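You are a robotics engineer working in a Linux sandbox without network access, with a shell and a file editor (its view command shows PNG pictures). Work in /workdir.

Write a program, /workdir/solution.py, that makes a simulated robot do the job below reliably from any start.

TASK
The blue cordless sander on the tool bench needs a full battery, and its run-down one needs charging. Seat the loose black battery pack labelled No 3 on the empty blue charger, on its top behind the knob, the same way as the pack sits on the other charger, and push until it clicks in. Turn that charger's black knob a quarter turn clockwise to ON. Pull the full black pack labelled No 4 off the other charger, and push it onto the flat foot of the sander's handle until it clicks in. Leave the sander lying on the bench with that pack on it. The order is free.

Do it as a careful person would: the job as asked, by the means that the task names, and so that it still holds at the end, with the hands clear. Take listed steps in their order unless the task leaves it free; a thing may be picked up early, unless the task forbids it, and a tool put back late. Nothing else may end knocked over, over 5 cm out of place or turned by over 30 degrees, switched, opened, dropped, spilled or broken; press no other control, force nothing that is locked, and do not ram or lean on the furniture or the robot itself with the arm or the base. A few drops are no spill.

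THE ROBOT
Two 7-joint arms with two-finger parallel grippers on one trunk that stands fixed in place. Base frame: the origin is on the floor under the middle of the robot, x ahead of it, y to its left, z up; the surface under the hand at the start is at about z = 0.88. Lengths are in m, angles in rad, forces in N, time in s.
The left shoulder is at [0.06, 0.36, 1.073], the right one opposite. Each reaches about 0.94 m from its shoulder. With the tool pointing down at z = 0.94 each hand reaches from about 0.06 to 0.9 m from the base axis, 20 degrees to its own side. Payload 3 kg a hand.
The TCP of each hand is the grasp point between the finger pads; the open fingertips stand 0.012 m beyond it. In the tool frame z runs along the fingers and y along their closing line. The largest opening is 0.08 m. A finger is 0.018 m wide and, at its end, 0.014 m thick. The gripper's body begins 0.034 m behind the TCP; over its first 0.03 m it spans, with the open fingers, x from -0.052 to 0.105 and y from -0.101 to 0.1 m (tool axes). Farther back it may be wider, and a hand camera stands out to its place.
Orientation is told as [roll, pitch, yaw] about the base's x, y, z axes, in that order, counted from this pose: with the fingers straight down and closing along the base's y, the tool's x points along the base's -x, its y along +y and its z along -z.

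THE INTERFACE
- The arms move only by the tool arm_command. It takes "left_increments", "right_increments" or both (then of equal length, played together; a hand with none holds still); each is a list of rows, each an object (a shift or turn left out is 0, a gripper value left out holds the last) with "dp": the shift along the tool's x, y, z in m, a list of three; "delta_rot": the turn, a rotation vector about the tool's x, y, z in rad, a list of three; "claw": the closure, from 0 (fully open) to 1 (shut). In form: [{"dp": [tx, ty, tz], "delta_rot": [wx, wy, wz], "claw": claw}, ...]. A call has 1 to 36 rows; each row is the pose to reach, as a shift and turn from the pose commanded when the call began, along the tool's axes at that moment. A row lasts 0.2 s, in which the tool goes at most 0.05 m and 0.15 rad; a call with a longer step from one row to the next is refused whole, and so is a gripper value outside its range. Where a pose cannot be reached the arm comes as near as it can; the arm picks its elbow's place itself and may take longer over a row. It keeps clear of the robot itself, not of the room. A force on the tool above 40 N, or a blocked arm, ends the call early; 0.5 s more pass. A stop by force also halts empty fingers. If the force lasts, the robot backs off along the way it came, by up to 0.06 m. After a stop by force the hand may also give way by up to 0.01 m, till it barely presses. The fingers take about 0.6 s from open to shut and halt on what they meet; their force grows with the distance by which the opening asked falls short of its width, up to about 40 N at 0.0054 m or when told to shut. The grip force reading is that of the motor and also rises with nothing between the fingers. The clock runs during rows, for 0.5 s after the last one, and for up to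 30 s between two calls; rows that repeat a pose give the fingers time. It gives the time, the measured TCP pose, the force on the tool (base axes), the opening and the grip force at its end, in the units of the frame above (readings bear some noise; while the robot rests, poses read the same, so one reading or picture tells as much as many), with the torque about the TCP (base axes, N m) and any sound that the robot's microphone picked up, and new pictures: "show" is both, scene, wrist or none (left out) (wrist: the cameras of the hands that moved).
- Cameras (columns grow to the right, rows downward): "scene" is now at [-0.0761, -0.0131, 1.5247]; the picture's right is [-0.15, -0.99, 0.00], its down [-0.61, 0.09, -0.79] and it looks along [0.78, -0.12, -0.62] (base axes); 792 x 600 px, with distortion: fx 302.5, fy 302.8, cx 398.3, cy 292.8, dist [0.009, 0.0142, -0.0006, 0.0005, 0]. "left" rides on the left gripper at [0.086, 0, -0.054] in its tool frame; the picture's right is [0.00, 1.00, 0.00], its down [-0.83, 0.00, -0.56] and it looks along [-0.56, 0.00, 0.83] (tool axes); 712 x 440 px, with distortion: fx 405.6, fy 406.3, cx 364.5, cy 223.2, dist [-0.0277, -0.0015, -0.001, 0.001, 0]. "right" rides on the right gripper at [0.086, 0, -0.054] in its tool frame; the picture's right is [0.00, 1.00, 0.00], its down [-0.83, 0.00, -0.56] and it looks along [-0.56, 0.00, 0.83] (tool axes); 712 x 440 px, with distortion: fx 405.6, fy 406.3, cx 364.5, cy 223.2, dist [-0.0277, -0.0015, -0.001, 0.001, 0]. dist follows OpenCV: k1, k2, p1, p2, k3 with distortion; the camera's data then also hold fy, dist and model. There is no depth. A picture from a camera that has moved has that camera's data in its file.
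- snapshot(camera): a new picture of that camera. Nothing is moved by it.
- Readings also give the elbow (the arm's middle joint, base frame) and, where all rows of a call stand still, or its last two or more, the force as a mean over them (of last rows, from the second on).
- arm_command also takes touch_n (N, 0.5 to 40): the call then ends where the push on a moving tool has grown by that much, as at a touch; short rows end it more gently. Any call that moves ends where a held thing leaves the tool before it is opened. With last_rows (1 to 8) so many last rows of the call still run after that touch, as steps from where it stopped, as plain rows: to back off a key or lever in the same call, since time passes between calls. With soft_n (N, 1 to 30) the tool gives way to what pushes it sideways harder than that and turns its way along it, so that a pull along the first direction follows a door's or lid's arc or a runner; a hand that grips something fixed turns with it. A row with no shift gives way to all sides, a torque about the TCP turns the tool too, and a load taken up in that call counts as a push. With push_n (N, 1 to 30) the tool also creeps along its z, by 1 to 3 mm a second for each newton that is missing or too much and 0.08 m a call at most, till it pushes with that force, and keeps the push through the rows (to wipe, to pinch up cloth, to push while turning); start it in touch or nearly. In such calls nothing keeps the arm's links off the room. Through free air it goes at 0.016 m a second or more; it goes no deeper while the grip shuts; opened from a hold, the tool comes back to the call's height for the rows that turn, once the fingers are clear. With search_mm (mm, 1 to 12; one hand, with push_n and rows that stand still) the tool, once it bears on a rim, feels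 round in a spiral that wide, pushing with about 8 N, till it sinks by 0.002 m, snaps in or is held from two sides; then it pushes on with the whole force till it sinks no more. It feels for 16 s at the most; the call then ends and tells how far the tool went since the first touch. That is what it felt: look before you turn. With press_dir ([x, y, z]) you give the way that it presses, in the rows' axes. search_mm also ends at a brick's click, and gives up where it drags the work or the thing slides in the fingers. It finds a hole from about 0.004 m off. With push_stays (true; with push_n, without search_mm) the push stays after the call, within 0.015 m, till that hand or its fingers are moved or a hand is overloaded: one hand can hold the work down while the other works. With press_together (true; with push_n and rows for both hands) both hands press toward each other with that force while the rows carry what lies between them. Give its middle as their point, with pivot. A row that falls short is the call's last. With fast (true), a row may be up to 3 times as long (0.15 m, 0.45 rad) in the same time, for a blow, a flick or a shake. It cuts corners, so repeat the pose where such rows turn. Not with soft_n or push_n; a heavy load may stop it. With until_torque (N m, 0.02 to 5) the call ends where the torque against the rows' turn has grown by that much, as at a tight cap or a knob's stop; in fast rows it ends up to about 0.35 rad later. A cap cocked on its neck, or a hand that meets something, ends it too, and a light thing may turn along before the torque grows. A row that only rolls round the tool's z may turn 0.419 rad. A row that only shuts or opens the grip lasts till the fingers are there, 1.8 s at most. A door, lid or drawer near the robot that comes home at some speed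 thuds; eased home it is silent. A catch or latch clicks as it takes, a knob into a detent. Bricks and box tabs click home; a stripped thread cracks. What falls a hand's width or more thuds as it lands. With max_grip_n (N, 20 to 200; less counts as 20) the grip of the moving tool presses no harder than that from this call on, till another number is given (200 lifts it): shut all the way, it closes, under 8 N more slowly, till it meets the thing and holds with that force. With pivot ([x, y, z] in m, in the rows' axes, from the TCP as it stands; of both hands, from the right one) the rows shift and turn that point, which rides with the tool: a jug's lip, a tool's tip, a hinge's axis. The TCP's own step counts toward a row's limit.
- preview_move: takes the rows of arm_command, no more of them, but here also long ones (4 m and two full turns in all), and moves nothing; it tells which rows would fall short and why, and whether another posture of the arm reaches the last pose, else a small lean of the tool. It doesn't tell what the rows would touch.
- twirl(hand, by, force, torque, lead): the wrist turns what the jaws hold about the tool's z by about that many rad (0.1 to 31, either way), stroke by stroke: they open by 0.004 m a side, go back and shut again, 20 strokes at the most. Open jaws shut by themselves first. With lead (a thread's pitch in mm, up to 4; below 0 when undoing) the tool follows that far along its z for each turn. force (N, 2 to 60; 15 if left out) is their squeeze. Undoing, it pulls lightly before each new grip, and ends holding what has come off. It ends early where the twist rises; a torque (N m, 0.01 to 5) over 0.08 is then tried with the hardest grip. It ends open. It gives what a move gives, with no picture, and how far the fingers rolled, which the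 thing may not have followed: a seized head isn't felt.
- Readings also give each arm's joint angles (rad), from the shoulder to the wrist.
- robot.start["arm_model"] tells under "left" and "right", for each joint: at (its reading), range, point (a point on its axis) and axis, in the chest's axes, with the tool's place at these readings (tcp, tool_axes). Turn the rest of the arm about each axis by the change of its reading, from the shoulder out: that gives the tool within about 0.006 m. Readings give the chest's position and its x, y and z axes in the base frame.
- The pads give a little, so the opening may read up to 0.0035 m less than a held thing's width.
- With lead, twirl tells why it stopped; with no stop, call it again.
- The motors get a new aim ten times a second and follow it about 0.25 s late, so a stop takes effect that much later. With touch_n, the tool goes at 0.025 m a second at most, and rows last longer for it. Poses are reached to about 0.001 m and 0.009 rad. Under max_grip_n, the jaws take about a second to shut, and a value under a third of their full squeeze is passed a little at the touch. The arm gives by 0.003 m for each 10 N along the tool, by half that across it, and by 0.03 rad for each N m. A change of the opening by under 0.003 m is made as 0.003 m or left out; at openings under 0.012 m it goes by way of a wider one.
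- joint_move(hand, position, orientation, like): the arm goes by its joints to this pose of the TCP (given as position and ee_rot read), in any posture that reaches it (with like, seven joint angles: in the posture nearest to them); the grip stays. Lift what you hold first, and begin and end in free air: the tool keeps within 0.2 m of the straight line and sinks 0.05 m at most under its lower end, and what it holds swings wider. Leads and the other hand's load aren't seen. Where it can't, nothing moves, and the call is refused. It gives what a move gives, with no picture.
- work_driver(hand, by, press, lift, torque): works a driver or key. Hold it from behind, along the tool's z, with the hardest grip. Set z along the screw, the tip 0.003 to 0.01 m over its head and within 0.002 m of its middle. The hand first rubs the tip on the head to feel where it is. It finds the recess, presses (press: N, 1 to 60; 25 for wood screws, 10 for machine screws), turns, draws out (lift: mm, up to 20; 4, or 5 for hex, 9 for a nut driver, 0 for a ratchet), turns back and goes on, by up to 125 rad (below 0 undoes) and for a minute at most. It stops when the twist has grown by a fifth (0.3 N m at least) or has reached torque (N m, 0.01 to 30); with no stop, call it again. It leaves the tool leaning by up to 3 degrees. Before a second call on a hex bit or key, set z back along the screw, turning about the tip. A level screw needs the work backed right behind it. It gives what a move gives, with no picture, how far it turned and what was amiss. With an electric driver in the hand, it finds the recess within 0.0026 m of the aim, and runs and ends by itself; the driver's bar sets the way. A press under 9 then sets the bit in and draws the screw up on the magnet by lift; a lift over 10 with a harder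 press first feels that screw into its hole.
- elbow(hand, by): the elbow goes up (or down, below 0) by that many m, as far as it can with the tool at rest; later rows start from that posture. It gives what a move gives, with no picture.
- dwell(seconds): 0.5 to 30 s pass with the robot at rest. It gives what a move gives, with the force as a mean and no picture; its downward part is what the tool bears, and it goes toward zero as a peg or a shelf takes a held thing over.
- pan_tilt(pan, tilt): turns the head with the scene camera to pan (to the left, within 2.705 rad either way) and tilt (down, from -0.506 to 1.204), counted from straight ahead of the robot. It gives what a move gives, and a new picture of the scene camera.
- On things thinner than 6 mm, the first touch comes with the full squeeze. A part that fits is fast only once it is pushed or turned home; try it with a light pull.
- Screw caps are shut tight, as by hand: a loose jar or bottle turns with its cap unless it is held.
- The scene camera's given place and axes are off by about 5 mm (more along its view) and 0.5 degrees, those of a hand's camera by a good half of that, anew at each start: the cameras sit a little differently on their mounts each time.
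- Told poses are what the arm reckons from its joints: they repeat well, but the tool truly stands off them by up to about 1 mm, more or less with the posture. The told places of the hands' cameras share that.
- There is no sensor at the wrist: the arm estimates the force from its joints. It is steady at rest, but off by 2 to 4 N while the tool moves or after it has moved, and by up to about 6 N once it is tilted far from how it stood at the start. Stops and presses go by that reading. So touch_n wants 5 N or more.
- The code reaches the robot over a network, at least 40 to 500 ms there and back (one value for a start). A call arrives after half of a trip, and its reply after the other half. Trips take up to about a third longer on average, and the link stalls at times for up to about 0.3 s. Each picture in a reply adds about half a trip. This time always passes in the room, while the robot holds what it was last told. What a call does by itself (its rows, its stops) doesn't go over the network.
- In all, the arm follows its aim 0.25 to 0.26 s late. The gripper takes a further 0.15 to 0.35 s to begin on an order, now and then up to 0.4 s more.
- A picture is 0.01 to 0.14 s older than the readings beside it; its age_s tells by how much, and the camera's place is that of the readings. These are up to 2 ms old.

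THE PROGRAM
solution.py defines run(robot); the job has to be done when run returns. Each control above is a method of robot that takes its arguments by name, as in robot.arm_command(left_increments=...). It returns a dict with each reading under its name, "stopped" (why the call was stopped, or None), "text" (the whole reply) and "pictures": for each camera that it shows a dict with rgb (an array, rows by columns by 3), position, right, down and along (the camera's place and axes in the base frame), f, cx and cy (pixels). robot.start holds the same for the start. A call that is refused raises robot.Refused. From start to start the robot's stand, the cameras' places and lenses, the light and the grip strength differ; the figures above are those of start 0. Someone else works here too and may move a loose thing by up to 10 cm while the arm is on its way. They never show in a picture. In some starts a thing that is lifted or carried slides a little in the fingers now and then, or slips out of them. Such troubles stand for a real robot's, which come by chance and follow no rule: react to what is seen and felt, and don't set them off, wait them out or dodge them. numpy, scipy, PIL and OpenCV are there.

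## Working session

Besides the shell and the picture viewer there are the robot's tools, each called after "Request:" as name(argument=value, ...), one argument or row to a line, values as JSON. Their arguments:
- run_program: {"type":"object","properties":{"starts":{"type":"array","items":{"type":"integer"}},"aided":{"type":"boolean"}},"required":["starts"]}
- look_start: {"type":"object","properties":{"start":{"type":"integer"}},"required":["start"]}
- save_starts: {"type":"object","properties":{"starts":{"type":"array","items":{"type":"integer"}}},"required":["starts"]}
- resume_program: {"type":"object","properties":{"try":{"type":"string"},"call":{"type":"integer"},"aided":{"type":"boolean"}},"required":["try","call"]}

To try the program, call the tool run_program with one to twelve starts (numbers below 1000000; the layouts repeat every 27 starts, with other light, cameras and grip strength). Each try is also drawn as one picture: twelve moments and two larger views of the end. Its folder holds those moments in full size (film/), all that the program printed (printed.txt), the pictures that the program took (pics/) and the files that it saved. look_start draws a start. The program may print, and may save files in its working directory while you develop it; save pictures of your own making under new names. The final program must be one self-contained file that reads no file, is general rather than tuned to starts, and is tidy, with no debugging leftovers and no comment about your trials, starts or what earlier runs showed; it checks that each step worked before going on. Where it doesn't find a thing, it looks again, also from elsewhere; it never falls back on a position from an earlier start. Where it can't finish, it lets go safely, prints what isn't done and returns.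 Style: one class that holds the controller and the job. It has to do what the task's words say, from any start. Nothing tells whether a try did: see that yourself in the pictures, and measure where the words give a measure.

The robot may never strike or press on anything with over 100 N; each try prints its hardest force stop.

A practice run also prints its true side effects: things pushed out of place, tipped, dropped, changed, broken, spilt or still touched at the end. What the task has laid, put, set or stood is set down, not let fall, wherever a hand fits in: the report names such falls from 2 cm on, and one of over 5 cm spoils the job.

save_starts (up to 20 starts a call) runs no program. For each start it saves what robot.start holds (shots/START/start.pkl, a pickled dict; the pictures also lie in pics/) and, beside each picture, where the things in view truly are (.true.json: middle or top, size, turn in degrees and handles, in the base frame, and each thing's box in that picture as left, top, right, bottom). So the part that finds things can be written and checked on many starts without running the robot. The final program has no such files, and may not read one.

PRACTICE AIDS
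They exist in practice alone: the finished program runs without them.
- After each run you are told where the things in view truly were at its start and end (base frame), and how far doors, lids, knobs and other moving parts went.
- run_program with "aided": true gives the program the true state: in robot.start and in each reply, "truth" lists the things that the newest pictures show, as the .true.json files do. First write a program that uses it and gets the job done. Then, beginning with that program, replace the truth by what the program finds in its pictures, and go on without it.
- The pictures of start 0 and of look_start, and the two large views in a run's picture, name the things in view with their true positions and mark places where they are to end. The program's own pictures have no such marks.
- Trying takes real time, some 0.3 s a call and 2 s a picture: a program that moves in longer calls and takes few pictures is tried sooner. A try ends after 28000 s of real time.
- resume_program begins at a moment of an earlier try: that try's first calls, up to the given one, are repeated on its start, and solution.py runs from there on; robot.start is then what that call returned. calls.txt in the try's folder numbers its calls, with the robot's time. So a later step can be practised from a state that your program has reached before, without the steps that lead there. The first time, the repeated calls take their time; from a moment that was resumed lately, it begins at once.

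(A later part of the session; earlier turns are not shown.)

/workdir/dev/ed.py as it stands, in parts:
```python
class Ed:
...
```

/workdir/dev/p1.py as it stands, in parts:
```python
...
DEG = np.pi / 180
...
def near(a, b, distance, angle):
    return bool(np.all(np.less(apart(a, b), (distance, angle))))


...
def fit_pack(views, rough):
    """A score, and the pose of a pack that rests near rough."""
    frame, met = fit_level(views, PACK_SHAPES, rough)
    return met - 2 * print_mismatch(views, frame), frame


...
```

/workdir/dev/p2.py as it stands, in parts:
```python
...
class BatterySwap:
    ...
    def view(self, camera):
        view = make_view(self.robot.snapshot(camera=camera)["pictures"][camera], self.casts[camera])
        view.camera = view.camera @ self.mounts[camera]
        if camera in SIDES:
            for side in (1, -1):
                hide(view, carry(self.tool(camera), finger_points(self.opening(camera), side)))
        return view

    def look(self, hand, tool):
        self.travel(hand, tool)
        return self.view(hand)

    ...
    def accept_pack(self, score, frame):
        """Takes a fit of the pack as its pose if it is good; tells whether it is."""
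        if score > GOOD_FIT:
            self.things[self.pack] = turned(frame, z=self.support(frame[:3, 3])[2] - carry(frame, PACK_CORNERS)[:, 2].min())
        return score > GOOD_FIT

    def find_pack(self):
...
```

```bash
cd /workdir; sed -n 340,700p dev/p2.py; cat dev/trace.py dev/build.sh dev/lg.sh dev/replay.py
```

```text
                if score > 0.65 and self.refit_sander(view, rough):
                    return
        raise RuntimeError("the sander is not to be seen")

    def support(self, point):
        """The point of the bench, or of a charger's top, under a point."""
        for name in CHARGERS:
            low, high = np.array(CHARGER_BOXES[0])[:, :2]
            local = carry(inv(self.things[name]), point)[:2]
            if np.all(local > low) and np.all(local < high):
                return np.array([*point[:2], self.things[name][2, 3]])
        return np.array([*point[:2], self.bench_height()])

    def pack_guesses(self):
        if self.pack in self.things:
            yield self.things[self.pack][:3, 3]
        for view in self.overviews():
            middles = [self.support(point) for point in grid(np.arange(0.3, 0.86, 0.07), np.arange(-0.7, 0.7, 0.07), [0])]
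            for score, frame in distinct(search_pack([self.without_known(view, self.pack)], middles, 3), 0.08, 2):
                if score > 0.65:
                    yield frame[:3, 3]

    def accept_pack(self, score, frame):
        """Takes a fit of the pack as its pose if it is good; tells whether it is."""
        if score > GOOD_FIT:
            self.things[self.pack] = turned(frame, z=self.support(frame[:3, 3])[2] - carry(frame, PACK_CORNERS)[:, 2].min())
        return score > GOOD_FIT

    def find_pack(self):
        for guess in self.pack_guesses():
            middles = [self.support(guess + offset) for offset in grid(*[np.arange(-0.14, 0.15, 0.07)] * 2, [0])]
            for view in self.views_of(self.support(guess) + 0.03 * Z, 0.28):
                found = search_pack([self.without_known(view, self.pack)], middles, 2)
                fits = [identify_pack([view], frame) for _, frame in found[:4]]
                if fits and self.accept_pack(*max(fits, key=lambda item: item[0])):
                    return
        raise RuntimeError(f"{self.pack} is not to be seen")

    def survey(self):
        self.find_chargers()
        self.hand_for = dict(zip(sorted(CHARGERS, key=lambda name: -self.things[name][1, 3]), SIDES))
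        for name, hand in self.hand_for.items():
            self.calibrate(hand, name)
        self.things["pack No 4"] = self.things["full charger"] @ CHARGER_SEAT
        self.things["bench"] = shift(z=np.mean([self.things[name][2, 3] for name in CHARGERS]) - CHARGER_HEIGHT)
        self.find_sander()

    # ------------------------------------------------------------ handling a pack

    def free_spots(self):
        """Places on the bench in front of the chargers, in each rest in which the pack can be gripped anew."""
        spots = [carry(self.things[name], (-0.16, y, -CHARGER_HEIGHT)) for name in CHARGERS for y in (-0.09, 0.04)]
        places = [shift(*spot, rz=yaw) @ rest for spot in spots for yaw in ALL_YAWS[::3]
                  for rest in (UPRIGHT, ON_END, ON_END @ PACK_FLIPS[2])]
        return [place for place in places if self.clearance(carry(place, PACK_POINTS), "bench", self.pack) > 0.02]

    def grip_costs(self, place):
        """What it costs each hand to hold a pack that rests at this place by each grasp."""
        costs = np.full((len(SIDES), len(GRASPS)), np.inf)
        seated = [name for name in CHARGERS if near(place, self.things[name] @ CHARGER_SEAT, 0.004, 30 * DEG)]
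        for k, grasp in enumerate(GRASPS):
            tool = place @ grasp.tool
            if tool[2, 2] < -0.6 and (grasp.central or not seated):
                gap = min(self.clearance(carry(tool @ shift(z=-back), GRIPPER_POINTS), self.pack) for back in (0, STANDOFF))
                if gap > 0.003:
                    costs[:, k] = [awkwardness(hand, tool) + grasp.cost + max(0, 2 - 100 * gap) for hand in SIDES]
        for name in seated:
            costs[[hand != self.hand_for[name] for hand in SIDES]] = np.inf
        return costs.ravel()

    def plan(self, goals):
        """The first step (hand, grasp, place) of the easiest way to bring the pack to one of the goals.

        The goals come as (cost, pose). On the way the pack may be set down and gripped anew.
        """
        start = self.things[self.pack]
        places = [start, *self.free_spots(), *(goal for _, goal in goals)]
        grips = list(product(SIDES, GRASPS))
        costs = np.array([self.grip_costs(place) for place in places])
        middles = np.array(places)[:, :3, 3]
        carrying = 5 + 4 * norm(middles[:, None] - middles, axis=2)
        while True:
            for refused, hand, grasp in self.refused:
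                grip = [pair[0] == hand and pair[1] is grasp for pair in grips].index(True)
                costs[[near(place, refused, 0.01, 5 * DEG) for place in places], grip] = np.inf
            steps = (costs[:, None] + costs).min(2) + carrying
            to_go = np.concatenate([np.full(len(places) - len(goals), np.inf), [cost for cost, _ in goals]])
            for _ in range(4):
                to_go = np.minimum(to_go, (steps + to_go).min(1))
            if to_go[0] == np.inf:
                raise RuntimeError(f"no grip brings {self.pack} from where it lies to its place")
            index = (steps[0] + to_go).argmin()
            grip = (costs[0] + costs[index]).argmin()
            hand, grasp = grips[grip]
            way = [start @ grasp.tool @ shift(z=-STANDOFF), start @ grasp.tool]
            if not self.reaches(hand, *way):
                self.refused.append((start, hand, grasp))
            elif not self.reaches(hand, *way, places[index] @ grasp.tool):
                self.refused.append((places[index], hand, grasp))
            else:
                return hand, grasp, places[index]

    def pick_up(self, hand, grasp):
        """Grips and lifts the pack if it still lies where it was; otherwise finds it again."""
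        planned = self.things[self.pack]
        before = planned @ grasp.tool @ shift(z=-STANDOFF)
        if not self.accept_pack(*fit_pack([self.look(hand, before)], planned)):
            self.find_pack()
        if not near(self.things[self.pack], planned, 0.015, 10 * DEG):
            return False
        if not self.at(hand, before) and not self.travel(hand, before):
            self.refused.append((planned, hand, grasp))
            self.park(hand)
            return False
        tool = self.things[self.pack] @ grasp.tool
        if self.move(hand, tool @ shift(z=-0.055)) and self.move(hand, tool, step=0.005, touch_n=8):
            self.set_claw(hand, 1.0)
            if abs(self.opening(hand) - grasp.width) < 0.005:
                self.held = inv(grasp.tool)
                lifted = self.move(hand, turned(self.tool(hand), z=0.025), step=0.003)
                if lifted and self.still_held(hand, grasp) and near(self.held, inv(grasp.tool), 0.01, 12 * DEG):
                    return True
        self.recover(hand)
        return False

    def still_held(self, hand, grasp):
        """Measures how the pack sits between the fingers; tells whether it is there."""
        if abs(self.opening(hand) - grasp.width) > 0.005:
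            return False
        met, held = fit_held_pack(self.view(hand), self.tool(hand), self.held)
        if met > 0.3:
            self.held = held
        self.things[self.pack] = self.tool(hand) @ self.held
        return True

    def recover(self, hand):
        """After a grip that failed, frees the hand and finds the pack again."""
        if self.held is not None:
            self.things[self.pack] = self.tool(hand) @ self.held
            if self.opening(hand) > 0.05:
                self.move(hand, turned(self.tool(hand), z=-0.2), step=0.005, touch_n=7)
        self.let_go(hand)
        self.find_pack()

    def hover(self, hand, grasp, place):
        """Brings the held pack to just above a place, allowing for how it sits in the fingers."""
        above = turned(place, z=HOVER)
        for _ in range(5):
            goal = above @ inv(self.held)
            arrived = self.move(hand, goal, step=0.01) if near(self.tool(hand), goal, 0.03, 20 * DEG) else self.cross(hand, goal)
            if not arrived or not self.still_held(hand, grasp):
                return False
            if near(self.things[self.pack], above, 0.0015, 1.5 * DEG):
                break
        return True

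    def set_down(self, hand, grasp, place):
        if self.hover(hand, grasp, place):
            self.move(hand, turned(self.tool(hand), z=-HOVER - 0.02), step=0.002, touch_n=7)
            self.things[self.pack] = place
            self.let_go(hand)
        else:
            self.recover(hand)

    def seat(self, hand, grasp, place):
        """Pushes the held pack onto the charger; tells whether it clicked in."""
        for x, y in SEAT_TRIES:
            if not self.hover(hand, grasp, turned(place, x, y)):
                break
            self.move(hand, turned(place, x, y, 0.005) @ inv(self.held), step=0.005)
            if self.press(hand, -Z, 0.04):
                self.things[self.pack] = place
                self.let_go(hand)
                return True
        self.recover(hand)
        return False

    # ------------------------------------------------------------ handling the sander

    def hold_sander(self, hand):
        for _ in range(4):
            planned = self.things["sander"]
            self.set_claw(hand, 0.0)
            self.travel(hand, planned @ HANDLE_GRASP @ shift(z=-0.1))
            if self.refit_sander(self.view(hand), planned) and near(self.things["sander"], planned, 0.012, 8 * DEG):
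                tool = self.things["sander"] @ HANDLE_GRASP
                self.set_claw(hand, 0.2)
                if self.move(hand, tool @ shift(z=-0.05)) and self.move(hand, tool, step=0.005, touch_n=8):
                    self.set_claw(hand, 1.0)
                    if abs(self.opening(hand) - HANDLE_WIDTH) < 0.005:
                        self.holder = hand
                        return
                self.let_go(hand, 0.2)
            self.set_claw(hand, 0.0)
            self.find_sander()
        raise RuntimeError("the sander's handle can't be gripped")

    def slide_way(self, hand, start, goal, points, *without):
        """The tool's poses on the shortest way along which the sander clears everything, or None."""
        first, last = start @ HANDLE_GRASP, goal @ HANDLE_GRASP
        tools = between(hand, first, last, step=0.01, turn=0.04)
        least = min(0.01, *(self.clearance(carry(frame, points), "bench", "sander", *without) - 0.002 for frame in (start, goal)))
        for offset in sorted(grid(*[np.arange(-0.09, 0.1, 0.03)] * 2, [0]), key=norm):
            way = [turned(tool, *offset * np.sin(np.pi * k / len(tools))) for k, tool in enumerate(tools, 1)]
            if all(awkwardness(hand, tool) < np.inf and self.clearance(
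                    carry(tool @ inv(HANDLE_GRASP), points), "bench", "sander", *without) > least for tool in way):
                return way
        return None

    def slide_sander(self, goal, points, *without):
        hand, start = self.holder, self.things["sander"]
        way = self.slide_way(hand, start, goal, points, *without)
        if way is None:
            raise RuntimeError("there is no room to slide the sander")
        offset = inv(start @ HANDLE_GRASP) @ self.tool(hand)
        for first in range(0, len(way), 36):
            done = self.command(hand, increments(self.tool(hand), [tool @ offset for tool in way[first:first + 36]]))
            self.things["sander"] = self.tool(hand) @ inv(HANDLE_GRASP @ offset)
            if not done:
                raise RuntimeError("the sander was stopped on its way")

    def work_places(self, hand):
        """Where the pack may lie, with costs, for one hand to slide the sander up to it and the other to push."""
        sander, side = self.things["sander"], SIDES[hand]
        charger = min((self.things[name] for name in CHARGERS), key=lambda frame: apart(frame, sander)[0])
        places = []
        for x, y, yaw in grid((-0.15, -0.18), (0.04, 0.08, 0.12, 0.16), (60, 75, 90)):
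            goal = charger @ shift(x, side * y, SANDER_HEIGHT - CHARGER_HEIGHT, rz=side * yaw * DEG)
            pack = goal @ SANDER_SEAT
            gaps = [self.clearance(carry(goal @ shift(x=x), SANDER_POINTS), "bench", "sander", self.pack) for x in (0, 0.03)]
            gaps += [self.clearance(carry(pack, PACK_POINTS), "bench", self.pack),
                     self.clearance(carry(pushing(pack), GRIPPER_POINTS), "sander", self.pack)]
            cost = awkwardness(hand, goal @ HANDLE_GRASP) + awkwardness(OTHER[hand], pushing(pack))
            if min(gaps) > 0.012:
                places.append((cost + 10 * apart(goal, sander)[0] + max(0, 2 - 100 * min(gaps)), pack))
        return places

    def measure_gap(self, hand):
        """Measures the lying pack and the sander's foot in one view, so that their errors cancel."""
        pack = self.things[self.pack]
        view = self.look(hand, looking_at(carry(pack, (0, 0, -0.01)) + 0.035 * Z, 0.2, heading(-pack[:3, 2]), -5 * DEG))
        if not self.accept_pack(*fit_pack([view], pack)):
            return False
        hide(view, carry(self.things[self.pack], PACK_CORNERS))
        return self.refit_sander(view, self.things["sander"])

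    def line_up(self, hand, offset):
        """Moves the held sander until its foot faces the pack across a small gap."""
        for _ in range(5):
            if not self.measure_gap(hand):
                return False
            sander, goal = self.things["sander"], self.things[self.pack] @ inv(SANDER_SEAT) @ shift(0.008, offset)
            miss = inv(goal) @ sander
            if abs(miss[0, 3]) < 0.003 and abs(miss[1, 3]) < 0.001 and apart(goal, sander)[1] < 1.5 * DEG:
                break
            self.move(self.holder, goal @ inv(sander) @ self.tool(self.holder), step=0.004, turn=0.03)
            self.things["sander"] = goal
        return True

    def push_on(self, hand):
        """Pushes the lying pack against the foot with the fingertips; tells whether it clicked in."""
        pack = self.things[self.pack]
        way = -pack[:3, 2]
        start = turned(pushing(pack), *-0.012 * way)
        self.set_claw(hand, 0.5)
        self.travel(hand, turned(start, z=0.05))
        clicked = self.move(hand, start, step=0.005, touch_n=8) and self.press(hand, way, 0.06)
        self.move(hand, start, turned(start, z=0.06), step=0.02)
        self.set_claw(hand, 0.0)
        self.things[self.pack] = self.things["sander"] @ SANDER_SEAT
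        return clicked

    # ------------------------------------------------------------ the steps

    def charge_pack(self):
        seat = self.things["empty charger"] @ CHARGER_SEAT
        self.find_pack()
        for _ in range(12):
            hand, grasp, place = self.plan([(0, seat)])
            if self.pick_up(hand, grasp):
                if place is not seat:
                    self.set_down(hand, grasp, place)
                elif self.seat(hand, grasp, seat):
                    return
        raise RuntimeError("the pack does not click in")

    def switch_on(self):
        charger, hand = self.things["empty charger"], self.hand_for["empty charger"]
        for attempt in range(4):
            view = self.look(hand, charger @ looking_at(KNOB_TOP * Z, 0.19, (15, -15)[attempt // 2] * DEG, 17 * DEG))
            angle, contrast = knob_angle(view, charger)
            if contrast < 0.25:
                continue
            if abs(wrap(angle - KNOB_ON)) < 12 * DEG:
                return
            tool = charger @ tool_pose((0, 0, KNOB_TOP - 0.001), yaw=angle)
            self.set_claw(hand, 0.5)
            self.travel(hand, turned(tool, z=0.04))
            if self.move(hand, tool, step=0.005, touch_n=8):
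                self.set_claw(hand, 1.0)
                self.move(hand, turned(tool, rz=wrap(KNOB_ON - angle) - 5 * DEG), turn=0.08, until_torque=0.8)
            self.let_go(hand, 0.5)
            self.set_claw(hand, 0.0)
        raise RuntimeError("the knob does not point to ON")

    def lay_pack(self, holder):
        """Takes the full pack off its charger and turns it onto its side, where the sander can be slid up to it."""
        for _ in range(16):
            goals = self.work_places(holder)
            if any(near(self.things[self.pack], goal, 0.015, 8 * DEG) for _, goal in goals):
                return
            hand, grasp, place = self.plan(goals)
            if self.pick_up(hand, grasp):
                self.set_down(hand, grasp, place)
        raise RuntimeError("the pack can't be laid before the sander")

    def fit_sander(self):
        self.pack = "pack No 4"
        holder = nearest_hand(self.things["sander"][:3, 3])
        self.lay_pack(holder)
        self.hold_sander(holder)
        home = self.things["sander"]
        self.slide_sander(self.things[self.pack] @ inv(SANDER_SEAT) @ shift(x=0.03), SANDER_POINTS)
        for offset in FOOT_TRIES:
            if self.line_up(OTHER[holder], offset) and self.push_on(OTHER[holder]):
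                break
        else:
            raise RuntimeError("the pack does not click in")
        self.park(OTHER[holder])
        self.slide_sander(home, np.vstack([SANDER_POINTS, carry(SANDER_SEAT, PACK_POINTS)]), self.pack)
        self.things[self.pack] = self.things["sander"] @ SANDER_SEAT
        self.let_go(holder, 0.2)

    def run(self):
        self.survey()
        self.charge_pack()
        self.switch_on()
        self.fit_sander()
        for hand in SIDES:
            self.park(hand)


def run(robot):
    BatterySwap(robot).run()


# ================================================================ DEV TRACE (not part of the final program)
import warnings as _w; _w.filterwarnings("ignore", "Gimbal")
_SEEN = set()
import time as _time, traceback as _tb, functools as _ft
_LOG = open("log.txt", "w", buffering=1)
_DEPTH = [0]
_N = [0]
def _log(*a): print(" " * _DEPTH[0], *a, file=_LOG)
def _f(x):
    if isinstance(x, np.ndarray) and x.shape == (4, 4):
        return "<%.1f %.1f %.1f|%.1f %.1f %.1f>" % (*(x[:3, 3] * 1e3), *(Rotation.from_matrix(x[:3, :3]).as_euler("xyz") / DEG))
    if isinstance(x, np.ndarray): return str(np.round(x, 4).tolist()) if x.size < 12 else "arr"
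    if isinstance(x, (float, np.floating)): return "%.3f" % x
    if isinstance(x, SimpleNamespace): return "G%d" % [g is x for g in GRASPS].index(True) if hasattr(x, "central") else "view"
    if isinstance(x, (tuple, list)): return "(" + ",".join(map(_f, x)) + ")" if len(x) < 6 else "[%d]" % len(x)
    return str(x)[:60]
class _Tap:
    def __init__(s, robot): s.robot = robot; s.start = robot.start; s.Refused = robot.Refused
    def __getattr__(s, name):
        fn = getattr(s.robot, name)
        def call(**kw):
            _N[0] += 1
            r = fn(**kw)
            hands = [h for h in SIDES if h + "_increments" in kw or kw.get("hand") == h]
            opts = {k: v for k, v in kw.items() if not k.endswith("_increments")}
            line = "#%d %s %s" % (_N[0], name[:4], opts or "")
            if name == "preview_move": line += " " + r["text"][:150].replace("\n", " ")
            else:
                for h in hands:
                    line += " %s n%d t%.0f p%s r%s F%s o%.1f" % (h[0], len(kw.get(h + "_increments", [])), r["time_s"], np.round(np.array(r[h + "_position"]) * 1e3, 1).tolist(), np.round(np.array(r[h + "_ee_rot"]) / DEG, 1).tolist(), r[h + "_force"], r[h + "_opening"] * 1e3) + " q" + str(np.round(np.array(r[h + "_joint angles"]) / DEG).astype(int).tolist())
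                if r.get("stopped"): line += " STOP " + str(r["stopped"]).replace("stopped in ", "").replace("the force on the tool changed by as much as was asked", "TOUCH")[:90]
                line += " ".join(" !" + l[:140] for l in r["text"].split("\n") if l.strip() and not l.startswith(("time_s", "left_", "right_", "chest", "head ", "left joints", "right joints")) and name != "snapshot" and not (r.get("stopped") and str(r["stopped"])[:30] in l))
            for t in r.get("truth", []) if name in ("snapshot", "pan_tilt") else []:
                if t["name"] in ("battery pack", "cordless sander"):
                    c = t["centre"]
                    if t["name"][0] == "c":
                        a = (t["yaw"] + 90) * DEG; c = np.array(c) - shift(rz=a)[:3, :3] @ (0.112, 0.05, 0)
                    item = " T%s(%.1f %.1f %.1f y%.1f t%.1f)" % (t["name"][0], *(np.array(c) * 1e3), t["yaw"] + (90 if t["name"][0] == "c" else 0), t["tilt"])
                    if item not in _SEEN: line += item.replace(".0", ""); _SEEN.add(item)
                
            _log(line.replace(", ", ","))
            return r
        return call
def _wrap(owner, name, enter):
    fn = owner[name] if isinstance(owner, dict) else getattr(owner, name)
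    @_ft.wraps(fn)
    def g(*a, **k):
        args = ",".join(_f(x) for x in a if not isinstance(x, BatterySwap))
        if enter: _log(">" + name, args); _DEPTH[0] += 1
        t = _time.process_time()
        try: r = fn(*a, **k)
        except Exception as e:
            _log("EXC in", name, repr(e)); raise
        finally:
            if enter: _DEPTH[0] -= 1
        extra = ""
        if name in ("accept_pack", "still_held"): extra = _f(a[0].things.get(a[0].pack)) + " held " + _f(a[0].held)
        if name == "refit_sander": extra = _f(a[0].things.get("sander"))
        if name == "calibrate": extra = _f(a[0].things[a[2]]) + _f(a[0].mounts[a[1]]) + _f(a[0].casts[a[1]])
        if r is not None or extra: _log("=" + name, _f(r), extra, "%.1fs" % (_time.process_time() - t) if _time.process_time() - t > 1.5 else "")
        return r
    if isinstance(owner, dict): owner[name] = g
    else: setattr(owner, name, g)
for _n in ("fit_pack", "identify_pack", "fit_held_pack", "knob_angle", "search", "fit_level"):
    if _n != "fit_level": _wrap(globals(), _n, False)
for _n in ("accept_pack", "refit_sander", "still_held", "plan"): _wrap(BatterySwap, _n, False)
for _n in ("survey calibrate find_chargers find_sander find_pack pick_up recover hover set_down seat press hold_sander slide_sander line_up push_on "
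           "charge_pack switch_on lay_pack fit_sander nudge make_safe let_go").split():
    if hasattr(BatterySwap, _n): _wrap(BatterySwap, _n, True)
_run = run
def run(robot):
    try: _run(_Tap(robot))
    except Exception:
        _log(_tb.format_exc()); print(_tb.format_exc().strip().split("\n")[-1])
cd /workdir
cat dev/p1.py dev/p2.py > solution.py
for part in "$@"; do cat dev/$part.py >> solution.py; done
python3 -c "import ast;ast.parse(open('solution.py').read())" && wc -l solution.py
# usage: lg.sh run from to [width]   (hides plain free moves unless ALL=1)
f=/workdir/runs/$1/log.txt
if [ -n "$ALL" ]; then sed -n "${2:-1},${3:-9999}p" $f; else sed -n "${2:-1},${3:-9999}p" $f | awk '!/^ *#[0-9]+ (arm_|prev)/ || /STOP|!|short/'; fi | sed -e "s/{'camera': '\(.\)[a-z]*'}/\1/" | cut -c1-${4:-190}
import sys,re,glob,warnings; sys.path.insert(0,'dev'); sys.path.insert(0,'.'); warnings.filterwarnings('ignore')
from util import loadpic
from solution import *
def P(s):
    v=np.array(re.findall(r'-?[\d.]+',s),float); return pose(v[:3]/1e3,Rotation.from_euler('xyz',v[3:6]*DEG).as_matrix())
def F(x): return "<%.1f %.1f %.1f|%.1f %.1f %.1f>" % (*(x[:3, 3] * 1e3), *(Rotation.from_matrix(x[:3, :3]).as_euler("xyz") / DEG))
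def shots(folder,pics=None):
    """yields (call number, hand, tool, view maker, following log lines) for wrist snapshots"""
    lines=open(folder+'/log.txt').read().split('\n'); files=[f for f in sorted(glob.glob((pics or folder)+'/*.png')) if '/000_' not in f]
    mounts={}; tools={}; op={}; k=0; hand=None
    for i,l in enumerate(lines):
        if '>calibrate' in l: hand=l.split()[1].split(',')[0]
        if '=calibrate' in l: m=re.findall(r'<.*?>',l); mounts[hand]=P(m[1]),float(l.split('>')[-1].split()[0])
        m=re.search(r' ([lr]) n\d+ t\d+ p(\[.*?\]) r(\[.*?\]).* o([\d.]+)',l)
        if m: h={'l':'left','r':'right'}[m[1]]; tools[h]=tool_pose(np.array(eval(m[2]))/1e3,*np.array(eval(m[3]))*DEG); op[h]=float(m[4])/1e3
        m=re.match(r' *#(\d+) (snap|pan_)',l)
        if m:
            f=files[k]; k+=1; h=f.split('_')[-1][:-4]
            if h in mounts:
                def make(f=f,h=h,t=tools[h],o=op[h],mt=mounts[h]):
                    v=make_view(loadpic(f),mt[1]); v.camera=v.camera@mt[0]
                    for s in (1,-1): hide(v,carry(t,finger_points(o,s)))
                    return v
                yield int(m[1]),f,tools[h],make,lines[i:i+12]
def overlay(path,v,frame,shapes,crop=None):
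    pic=loadpic(path); im=cv2.undistort(pic['rgb'],v.lens,np.asarray(pic['dist'],float)); im=(255*(im/255.)**0.6).astype(np.uint8)
    for corners,normal,paint in shapes:
        loc=carry(inv(v.camera)@frame,corners)
        if normal is not None and (inv(v.camera)@frame)[:3,:3]@normal@loc.mean(0)>0: continue
        cv2.polylines(im,[cv2.convexHull((pixels(v,loc)*16).astype(np.int32))],True,(255,0,0),1,cv2.LINE_AA,4)
    return im
```

View /workdir/start0/pics/000_scene.png

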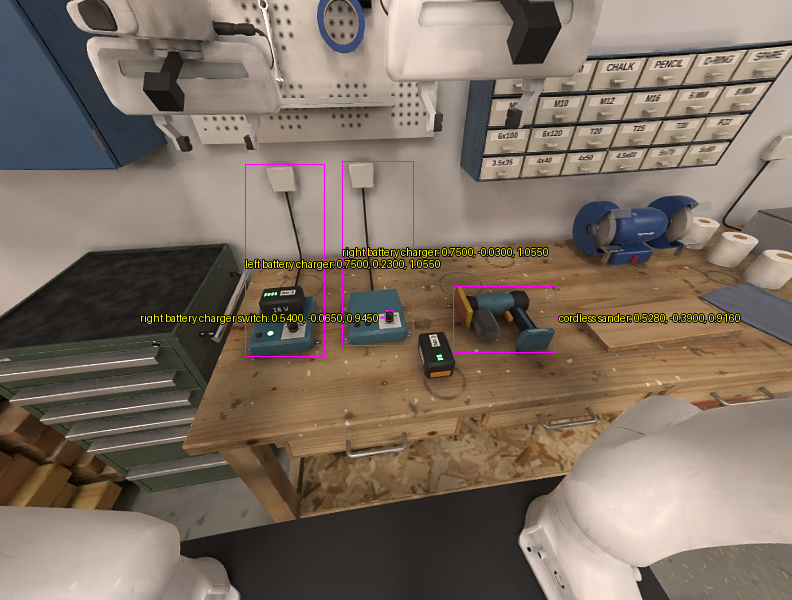

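```bash
cd /workdir; cat dev/ed.py; python3 - <<'E'
import sys; sys.path.insert(0,'dev')
from ed import Ed
e=Ed('dev/p2.py')
e('''        if not self.accept_pack(*fit_pack([self.look(hand, before)], planned)):
            self.find_pack()
''','''        view = self.look(hand, before)
        score, seen = fit_pack([view], planned)
        if view.camera[2, 2] > -0.5 and near(seen, planned, 0.01, 12 * DEG):
            seen = planned  # a level view is only good enough to confirm it
        if not self.accept_pack(score, seen):
            self.find_pack()
''')
E
sh dev/build.sh trace
```

```text
class Ed:
    def __init__(s,path): s.path=path; s.p=open(path).read()
    def __call__(s,a,b):
        assert s.p.count(a)==1,(s.p.count(a),a)
        s.p=s.p.replace(a,b); open(s.path,'w').write(s.p)
    def block(s,start,end,new):
        i=s.p.index(start); j=s.p.index(end,i+1)
        s.p=s.p[:i]+new+s.p[j:]; open(s.path,'w').write(s.p)
1176 solution.py
```

Request:
run_program(
  starts=[0,1,2],
  aided=true,
)

```text
start 0: the program ran to its end; ended at 424 s after 181 calls; force stops 1, the hardest at 40 N; side effects: orbital was pushed out of place; orbital is still touched; picture: runs/014_start0/film.png
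truly, at the start (base frame, m): right battery charger middle [0.75, -0.03, 1.055], turned -90.0 degrees; right battery charger switch middle [0.54, -0.065, 0.945], turned to 0.0 degrees (shut 0.0, open 90.0); left battery charger middle [0.75, 0.23, 1.055], turned -90.0 degrees; cordless sander middle [0.528, -0.39, 0.916], turned -90.0 degrees
truly, at the end (base frame, m): right battery charger middle [0.75, -0.03, 1.055], turned -90.0 degrees; right battery charger switch middle [0.54, -0.065, 0.945], turned to 90.0 degrees (shut 0.0, open 90.0); left battery charger middle [0.75, 0.23, 1.055], turned -90.0 degrees; cordless sander middle [0.506, -0.324, 0.916], turned -150.0 degrees; cordless sander trigger middle [0.485, -0.329, 0.916], slid to -0.0 (shut 0.0, open 0.006); battery pack middle [0.377, -0.198, 0.916], turned -150.0 degrees; spanners drawer middle [0.524, -0.5, 0.751], slid to 0.0 (shut 0.0, open 0.337); drivers drawer middle [0.524, 0.0, 0.751], slid to 0.0 (shut 0.0, open 0.337); left battery charger switch middle [0.54, 0.195, 0.945], turned to 90.0 degrees (shut 0.0, open 90.0)
truly, parts that move: right battery charger switch turns from 0 (shut) to 90 (open) degrees: 0 at the start, 0 to 90 on the way, 90 at the end; cordless sander trigger slides from 0 (shut) to 6 (open) mm: -0 at the start, -0 to -0 on the way, -0 at the end; left battery charger switch turns from 0 (shut) to 90 (open) degrees: 90 at the start, 90 to 90 on the way, 90 at the end; drivers drawer slides from 0 (shut) to 337 (open) mm: 0 at the start, 0 to 0 on the way, 0 at the end; spanners drawer slides from 0 (shut) to 337 (open) mm: 0 at the start, 0 to 0 on the way, 0 at the end
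RuntimeError: the pack does not click in

start 1: the program ran to its end; ended at 277 s after 143 calls; force stops 0; side effects: orbital was pushed out of place; orbital is still touched; picture: runs/014_start1/film.png
truly, at the start (base frame, m): right battery charger middle [0.75, 0.07, 1.055], turned -90.0 degrees; right battery charger switch middle [0.54, 0.035, 0.945], turned to 0.0 degrees (shut 0.0, open 90.0); left battery charger middle [0.75, 0.33, 1.055], turned -90.0 degrees; cordless sander middle [0.528, -0.29, 0.916], turned -90.0 degrees
truly, at the end (base frame, m): right battery charger middle [0.75, 0.07, 1.055], turned -90.0 degrees; left battery charger middle [0.75, 0.33, 1.055], turned -90.0 degrees; cordless sander middle [0.41, -0.192, 0.916], turned 180.0 degrees; cordless sander trigger middle [0.389, -0.186, 0.916], slid to -0.0 (shut 0.0, open 0.006); battery pack middle [0.36, -0.015, 0.916], turned -180.0 degrees; drivers drawer middle [0.524, 0.1, 0.751], slid to 0.0 (shut 0.0, open 0.337); spanners drawer middle [0.524, -0.4, 0.751], slid to 0.0 (shut 0.0, open 0.337)
truly, parts that move: right battery charger switch turns from 0 (shut) to 90 (open) degrees: 0 at the start, 0 to 90 on the way, 90 at the end; left battery charger switch turns from 0 (shut) to 90 (open) degrees: 90 at the start, 90 to 90 on the way, 90 at the end; cordless sander trigger slides from 0 (shut) to 6 (open) mm: -0 at the start, -0 to -0 on the way, -0 at the end; drivers drawer slides from 0 (shut) to 337 (open) mm: 0 at the start, 0 to 0 on the way, 0 at the end; spanners drawer slides from 0 (shut) to 337 (open) mm: 0 at the start, 0 to 0 on the way, 0 at the end
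RuntimeError: the pack does not click in

start 2: the program ran to its end; ended at 312 s after 154 calls; force stops 0; side effects: orbital was pushed out of place; orbital is still touched; picture: runs/014_start2/film.png
truly, at the start (base frame, m): right battery charger middle [0.75, 0.02, 1.055], turned -90.0 degrees; right battery charger switch middle [0.54, -0.015, 0.945], turned to 0.0 degrees (shut 0.0, open 90.0); left battery charger middle [0.75, 0.28, 1.055], turned -90.0 degrees; cordless sander middle [0.528, -0.34, 0.916], turned -90.0 degrees
truly, at the end (base frame, m): right battery charger middle [0.75, 0.02, 1.055], turned -90.0 degrees; right battery charger switch middle [0.54, -0.015, 0.945], turned to 90.0 degrees (shut 0.0, open 90.0); left battery charger middle [0.75, 0.28, 1.055], turned -90.0 degrees; cordless sander middle [0.505, -0.275, 0.916], turned -150.0 degrees; cordless sander trigger middle [0.484, -0.28, 0.916], slid to -0.0 (shut 0.0, open 0.006); battery pack middle [0.375, -0.15, 0.916], turned -150.0 degrees; spanners drawer middle [0.524, -0.45, 0.751], slid to 0.0 (shut 0.0, open 0.337); drivers drawer middle [0.524, 0.05, 0.751], slid to 0.0 (shut 0.0, open 0.337); left battery charger switch middle [0.54, 0.245, 0.945], turned to 90.0 degrees (shut 0.0, open 90.0)
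truly, parts that move: right battery charger switch turns from 0 (shut) to 90 (open) degrees: 0 at the start, 0 to 90 on the way, 90 at the end; cordless sander trigger slides from 0 (shut) to 6 (open) mm: -0 at the start, -0 to -0 on the way, -0 at the end; left battery charger switch turns from 0 (shut) to 90 (open) degrees: 90 at the start, 90 to 90 on the way, 90 at the end; drivers drawer slides from 0 (shut) to 337 (open) mm: 0 at the start, 0 to 0 on the way, 0 at the end; spanners drawer slides from 0 (shut) to 337 (open) mm: 0 at the start, 0 to 0 on the way, 0 at the end
RuntimeError: the pack does not click in
```

```bash
cd /workdir; for s in 0 1 2; do n=$(grep -n '>lay_pack' runs/014_start$s/log.txt | cut -d: -f1); echo $s $n; done; n=$(grep -n '>lay_pack' runs/014_start1/log.txt | cut -d: -f1); sh dev/lg.sh 014_start1 $n 9999 200
```

```text
0 119
1 120
2 121
  >lay_pack right
   =plan (left,G20,<380.7 -56.3 908.7|0.0 0.0 120.0>)  7.4s
   >pick_up left,G20
    #77 snap l
    =fit_pack (0.873,<629.4 329.9 960.1|0.0 0.0 90.1>)  
    =accept_pack True <629.4 329.9 960.3|0.0 0.0 90.1> held None 
    #81 arm_  l n9 t155 p[630.1,330.3,986.1] r[-0.2,0.0,-89.9] F[0.1,2.2,-6.0] o72.0 q[9,10,-6,120,1,51,-88] !heard: pop
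    #82 snap l Tb(630 330 985 y-90 t0)
    =fit_held_pack (0.954,<-0.4 -0.4 1.0|179.8 -0.5 -0.0>)  
    =still_held True <629.7 329.9 985.1|-0.0 0.5 90.1> held <-0.4 -0.4 1.0|179.8 -0.5 -0.0> 
   =pick_up True  
   >set_down left,G20,<380.7 -56.3 908.7|0.0 0.0 120.0>
    >hover left,G20,<380.7 -56.3 908.7|0.0 0.0 120.0>
     #83 arm_  l n20 t158 p[569.9,236.8,1050.1] r[-0.3,0.3,-82.7] F[-0.9,0.2,-0.8] o0.0 q[14,-2,0,125,0,58,-69] STOP row 9 (left hand): the held thing left the tool; the commanded pose is now the meas
    =hover False  
    >recover left
     >let_go left
     >find_pack 
      #87 snap l Tb(608 290 959 y-62 t0)
      =fit_pack (0.811,<607.1 290.1 959.4|0.0 0.0 118.7>)  
      =identify_pack (0.811,<607.1 290.1 959.4|0.0 0.0 118.7>)  
      =fit_pack (-0.063,<600.6 287.5 977.2|-90.0 0.0 -61.3>)  
      =identify_pack (-0.000,<600.6 287.5 977.2|-90.0 0.0 -61.3>)  
      =fit_pack (-0.198,<587.5 294.9 977.6|145.6 90.0 0.0>)  
      =identify_pack (-0.000,<587.5 294.9 977.6|145.6 90.0 0.0>)  
      =fit_pack (-0.029,<620.3 267.2 932.7|61.5 90.0 0.0>)  
      =identify_pack (-0.029,<620.3 267.2 932.7|61.5 90.0 0.0>)  
      =accept_pack True <607.1 290.1 960.3|0.0 0.0 118.7> held None 
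   =plan (left,G23,<380.7 -56.3 933.7|-60.0 90.0 0.0>)  6.7s
   >pick_up left,G23
    #91 snap l
    =fit_pack (0.835,<607.2 289.6 958.7|0.0 0.0 118.1>)  
    =accept_pack True <607.2 289.6 960.3|0.0 0.0 118.1> held None 
    #96 snap l Tb(608 291 984 y-62 t0)
    =fit_held_pack (0.988,<16.9 -0.1 27.1|-179.8 -45.2 -0.2>)  
    =still_held True <607.6 290.5 983.7|0.3 0.2 118.2> held <16.9 -0.1 27.1|-179.8 -45.2 -0.2> 
   =pick_up True  
   >set_down left,G23,<380.7 -56.3 933.7|-60.0 90.0 0.0>
    >hover left,G23,<380.7 -56.3 933.7|-60.0 90.0 0.0>
     #99 snap l Tb(382 -57 964 y-145 t90)
     =fit_held_pack (0.976,<16.5 -0.9 25.8|-179.9 -46.8 0.1>)  
     =still_held True <380.7 -56.2 965.2|-170.0 88.6 -109.7> held <16.5 -0.9 25.8|-179.9 -46.8 0.1> 
    =hover True  
    #100 arm_ {'touch_n': 7} l n20 t194 p[384.4,-51.2,966.2] r[0.3,-44.7,-119.9] F[0.2,-0.5,-4.2] o72.0 q[29,4,12,135,62,50,-124] STOP row 17 (left hand): TOUCH; the commanded pose now lies on the row
    >let_go left
   =plan (right,G47,<360.8 -16.3 914.7|-90.0 0.0 -0.1>)  6.3s
   >pick_up right,G47
    #109 snap r Tb(382 -57 935 y-120 t90)
    =fit_pack (0.737,<378.6 -59.5 932.4|-69.5 90.0 0.0>)  
    =accept_pack True <380.7 -56.3 934.5|-60.0 90.0 0.0> held None 
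    #114 snap r Tb(381 -57 959 y146 t90)
    =fit_held_pack (0.775,<11.6 -2.4 37.8|90.7 -44.9 -0.2>)  
    =still_held True <376.0 -51.6 955.0|-94.2 89.6 -34.7> held <11.6 -2.4 37.8|90.7 -44.9 -0.2> 
   =pick_up True  1.5s
   >set_down right,G47,<360.8 -16.3 914.7|-90.0 0.0 -0.1>
    >hover right,G47,<360.8 -16.3 914.7|-90.0 0.0 -0.1>
     #117 snap r Tb(357 -18 952 y180 t90)
     =fit_held_pack (0.797,<13.8 0.2 31.5|88.8 -45.8 0.7>)  
     =still_held True <358.3 -18.7 950.9|-91.0 1.0 -0.7> held <13.8 0.2 31.5|88.8 -45.8 0.7> 
     #119 snap r Tb(359 -16 945 y-180 t89)
     =fit_held_pack (0.820,<13.5 0.5 31.5|88.2 -45.6 0.7>)  
     =still_held True <360.1 -16.6 943.8|-90.7 0.1 -0.2> held <13.5 0.5 31.5|88.2 -45.6 0.7> 
    =hover True  2.7s
    #120 arm_ {'touch_n': 7} r n20 t241 p[328.4,-16.2,927.6] r[-0.9,45.6,179.6] F[-0.1,0.4,-3.7] o59.5 q[94,-8,-34,154,-87,42,-47] STOP row 18 (right hand): TOUCH; the commanded pose now lies on the r
    >let_go right
  >hold_sander right
   #125 snap r Tb(360 -15 916 y-180 t90)
   =refit_sander True <417.5 -341.1 915.5|0.0 0.0 -0.4> 
  >slide_sander <360.7 -76.3 914.7|0.0 0.0 -90.1>,arr
  >line_up left,0
   #133 snap l Tc(360 -80 916 y270 t90)
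   =fit_pack (0.745,<358.8 -15.6 915.2|-90.0 0.0 0.2>)  
   =accept_pack True <358.8 -15.6 915.5|-90.0 0.0 0.2> held None 
   =refit_sander False <360.2 -76.4 914.3|0.1 -0.1 -89.6> 
  =line_up False  
  >line_up left,0
   #135 snap l
   =fit_pack (0.753,<359.0 -15.7 915.4|-90.0 0.0 0.3>)  
   =accept_pack True <359.0 -15.7 915.5|-90.0 0.0 0.3> held None 
   =refit_sander False <360.2 -76.4 914.3|0.1 -0.1 -89.6> 
  =line_up False  
  >line_up left,0.003
   #137 snap l
   =fit_pack (0.753,<358.7 -15.6 915.1|-90.0 0.0 0.2>)  
   =accept_pack True <358.7 -15.6 915.5|-90.0 0.0 0.2> held None 
   =refit_sander False <360.2 -76.4 914.3|0.1 -0.1 -89.6> 
  =line_up False  
  >line_up left,-0.003
   #139 snap l
   =fit_pack (0.750,<358.8 -15.6 915.1|-90.0 0.0 0.1>)  
   =accept_pack True <358.8 -15.6 915.5|-90.0 0.0 0.1> held None 
   =refit_sander False <360.2 -76.4 914.3|0.1 -0.1 -89.6> 
  =line_up False  
  >line_up left,0.005
   #141 snap l
   =fit_pack (0.753,<359.2 -15.4 915.3|-90.0 0.0 0.2>)  
   =accept_pack True <359.2 -15.4 915.5|-90.0 0.0 0.2> held None 
   =refit_sander False <360.2 -76.4 914.3|0.1 -0.1 -89.6> 
  =line_up False  
  >line_up left,-0.005
   #143 snap l
   =fit_pack (0.753,<358.7 -15.4 915.5|-90.0 0.0 0.3>)  
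   =accept_pack True <358.7 -15.4 915.5|-90.0 0.0 0.3> held None 
   =refit_sander False <360.2 -76.4 914.3|0.1 -0.1 -89.6> 
  =line_up False  
  EXC in fit_sander RuntimeError('the pack does not click in')
 Traceback (most recent call last):
  File "solution.py", line 1174, in run
    try: _run(_Tap(robot))
         ~~~~^^^^^^^^^^^^^
  File "solution.py", line 1100, in run
    BatterySwap(robot).run()
    ~~~~~~~~~~~~~~~~~~~~~~^^
  File "solution.py", line 1094, in run
    self.fit_sander()
    ~~~~~~~~~~~~~~~^^
  File "solution.py", line 1153, in g
    try: r = fn(*a, **k)
             ~~^^^^^^^^^
  File "solution.py", line 1084, in fit_sander
    raise RuntimeError("the pack does not click in")
RuntimeError: the pack does not click in
```

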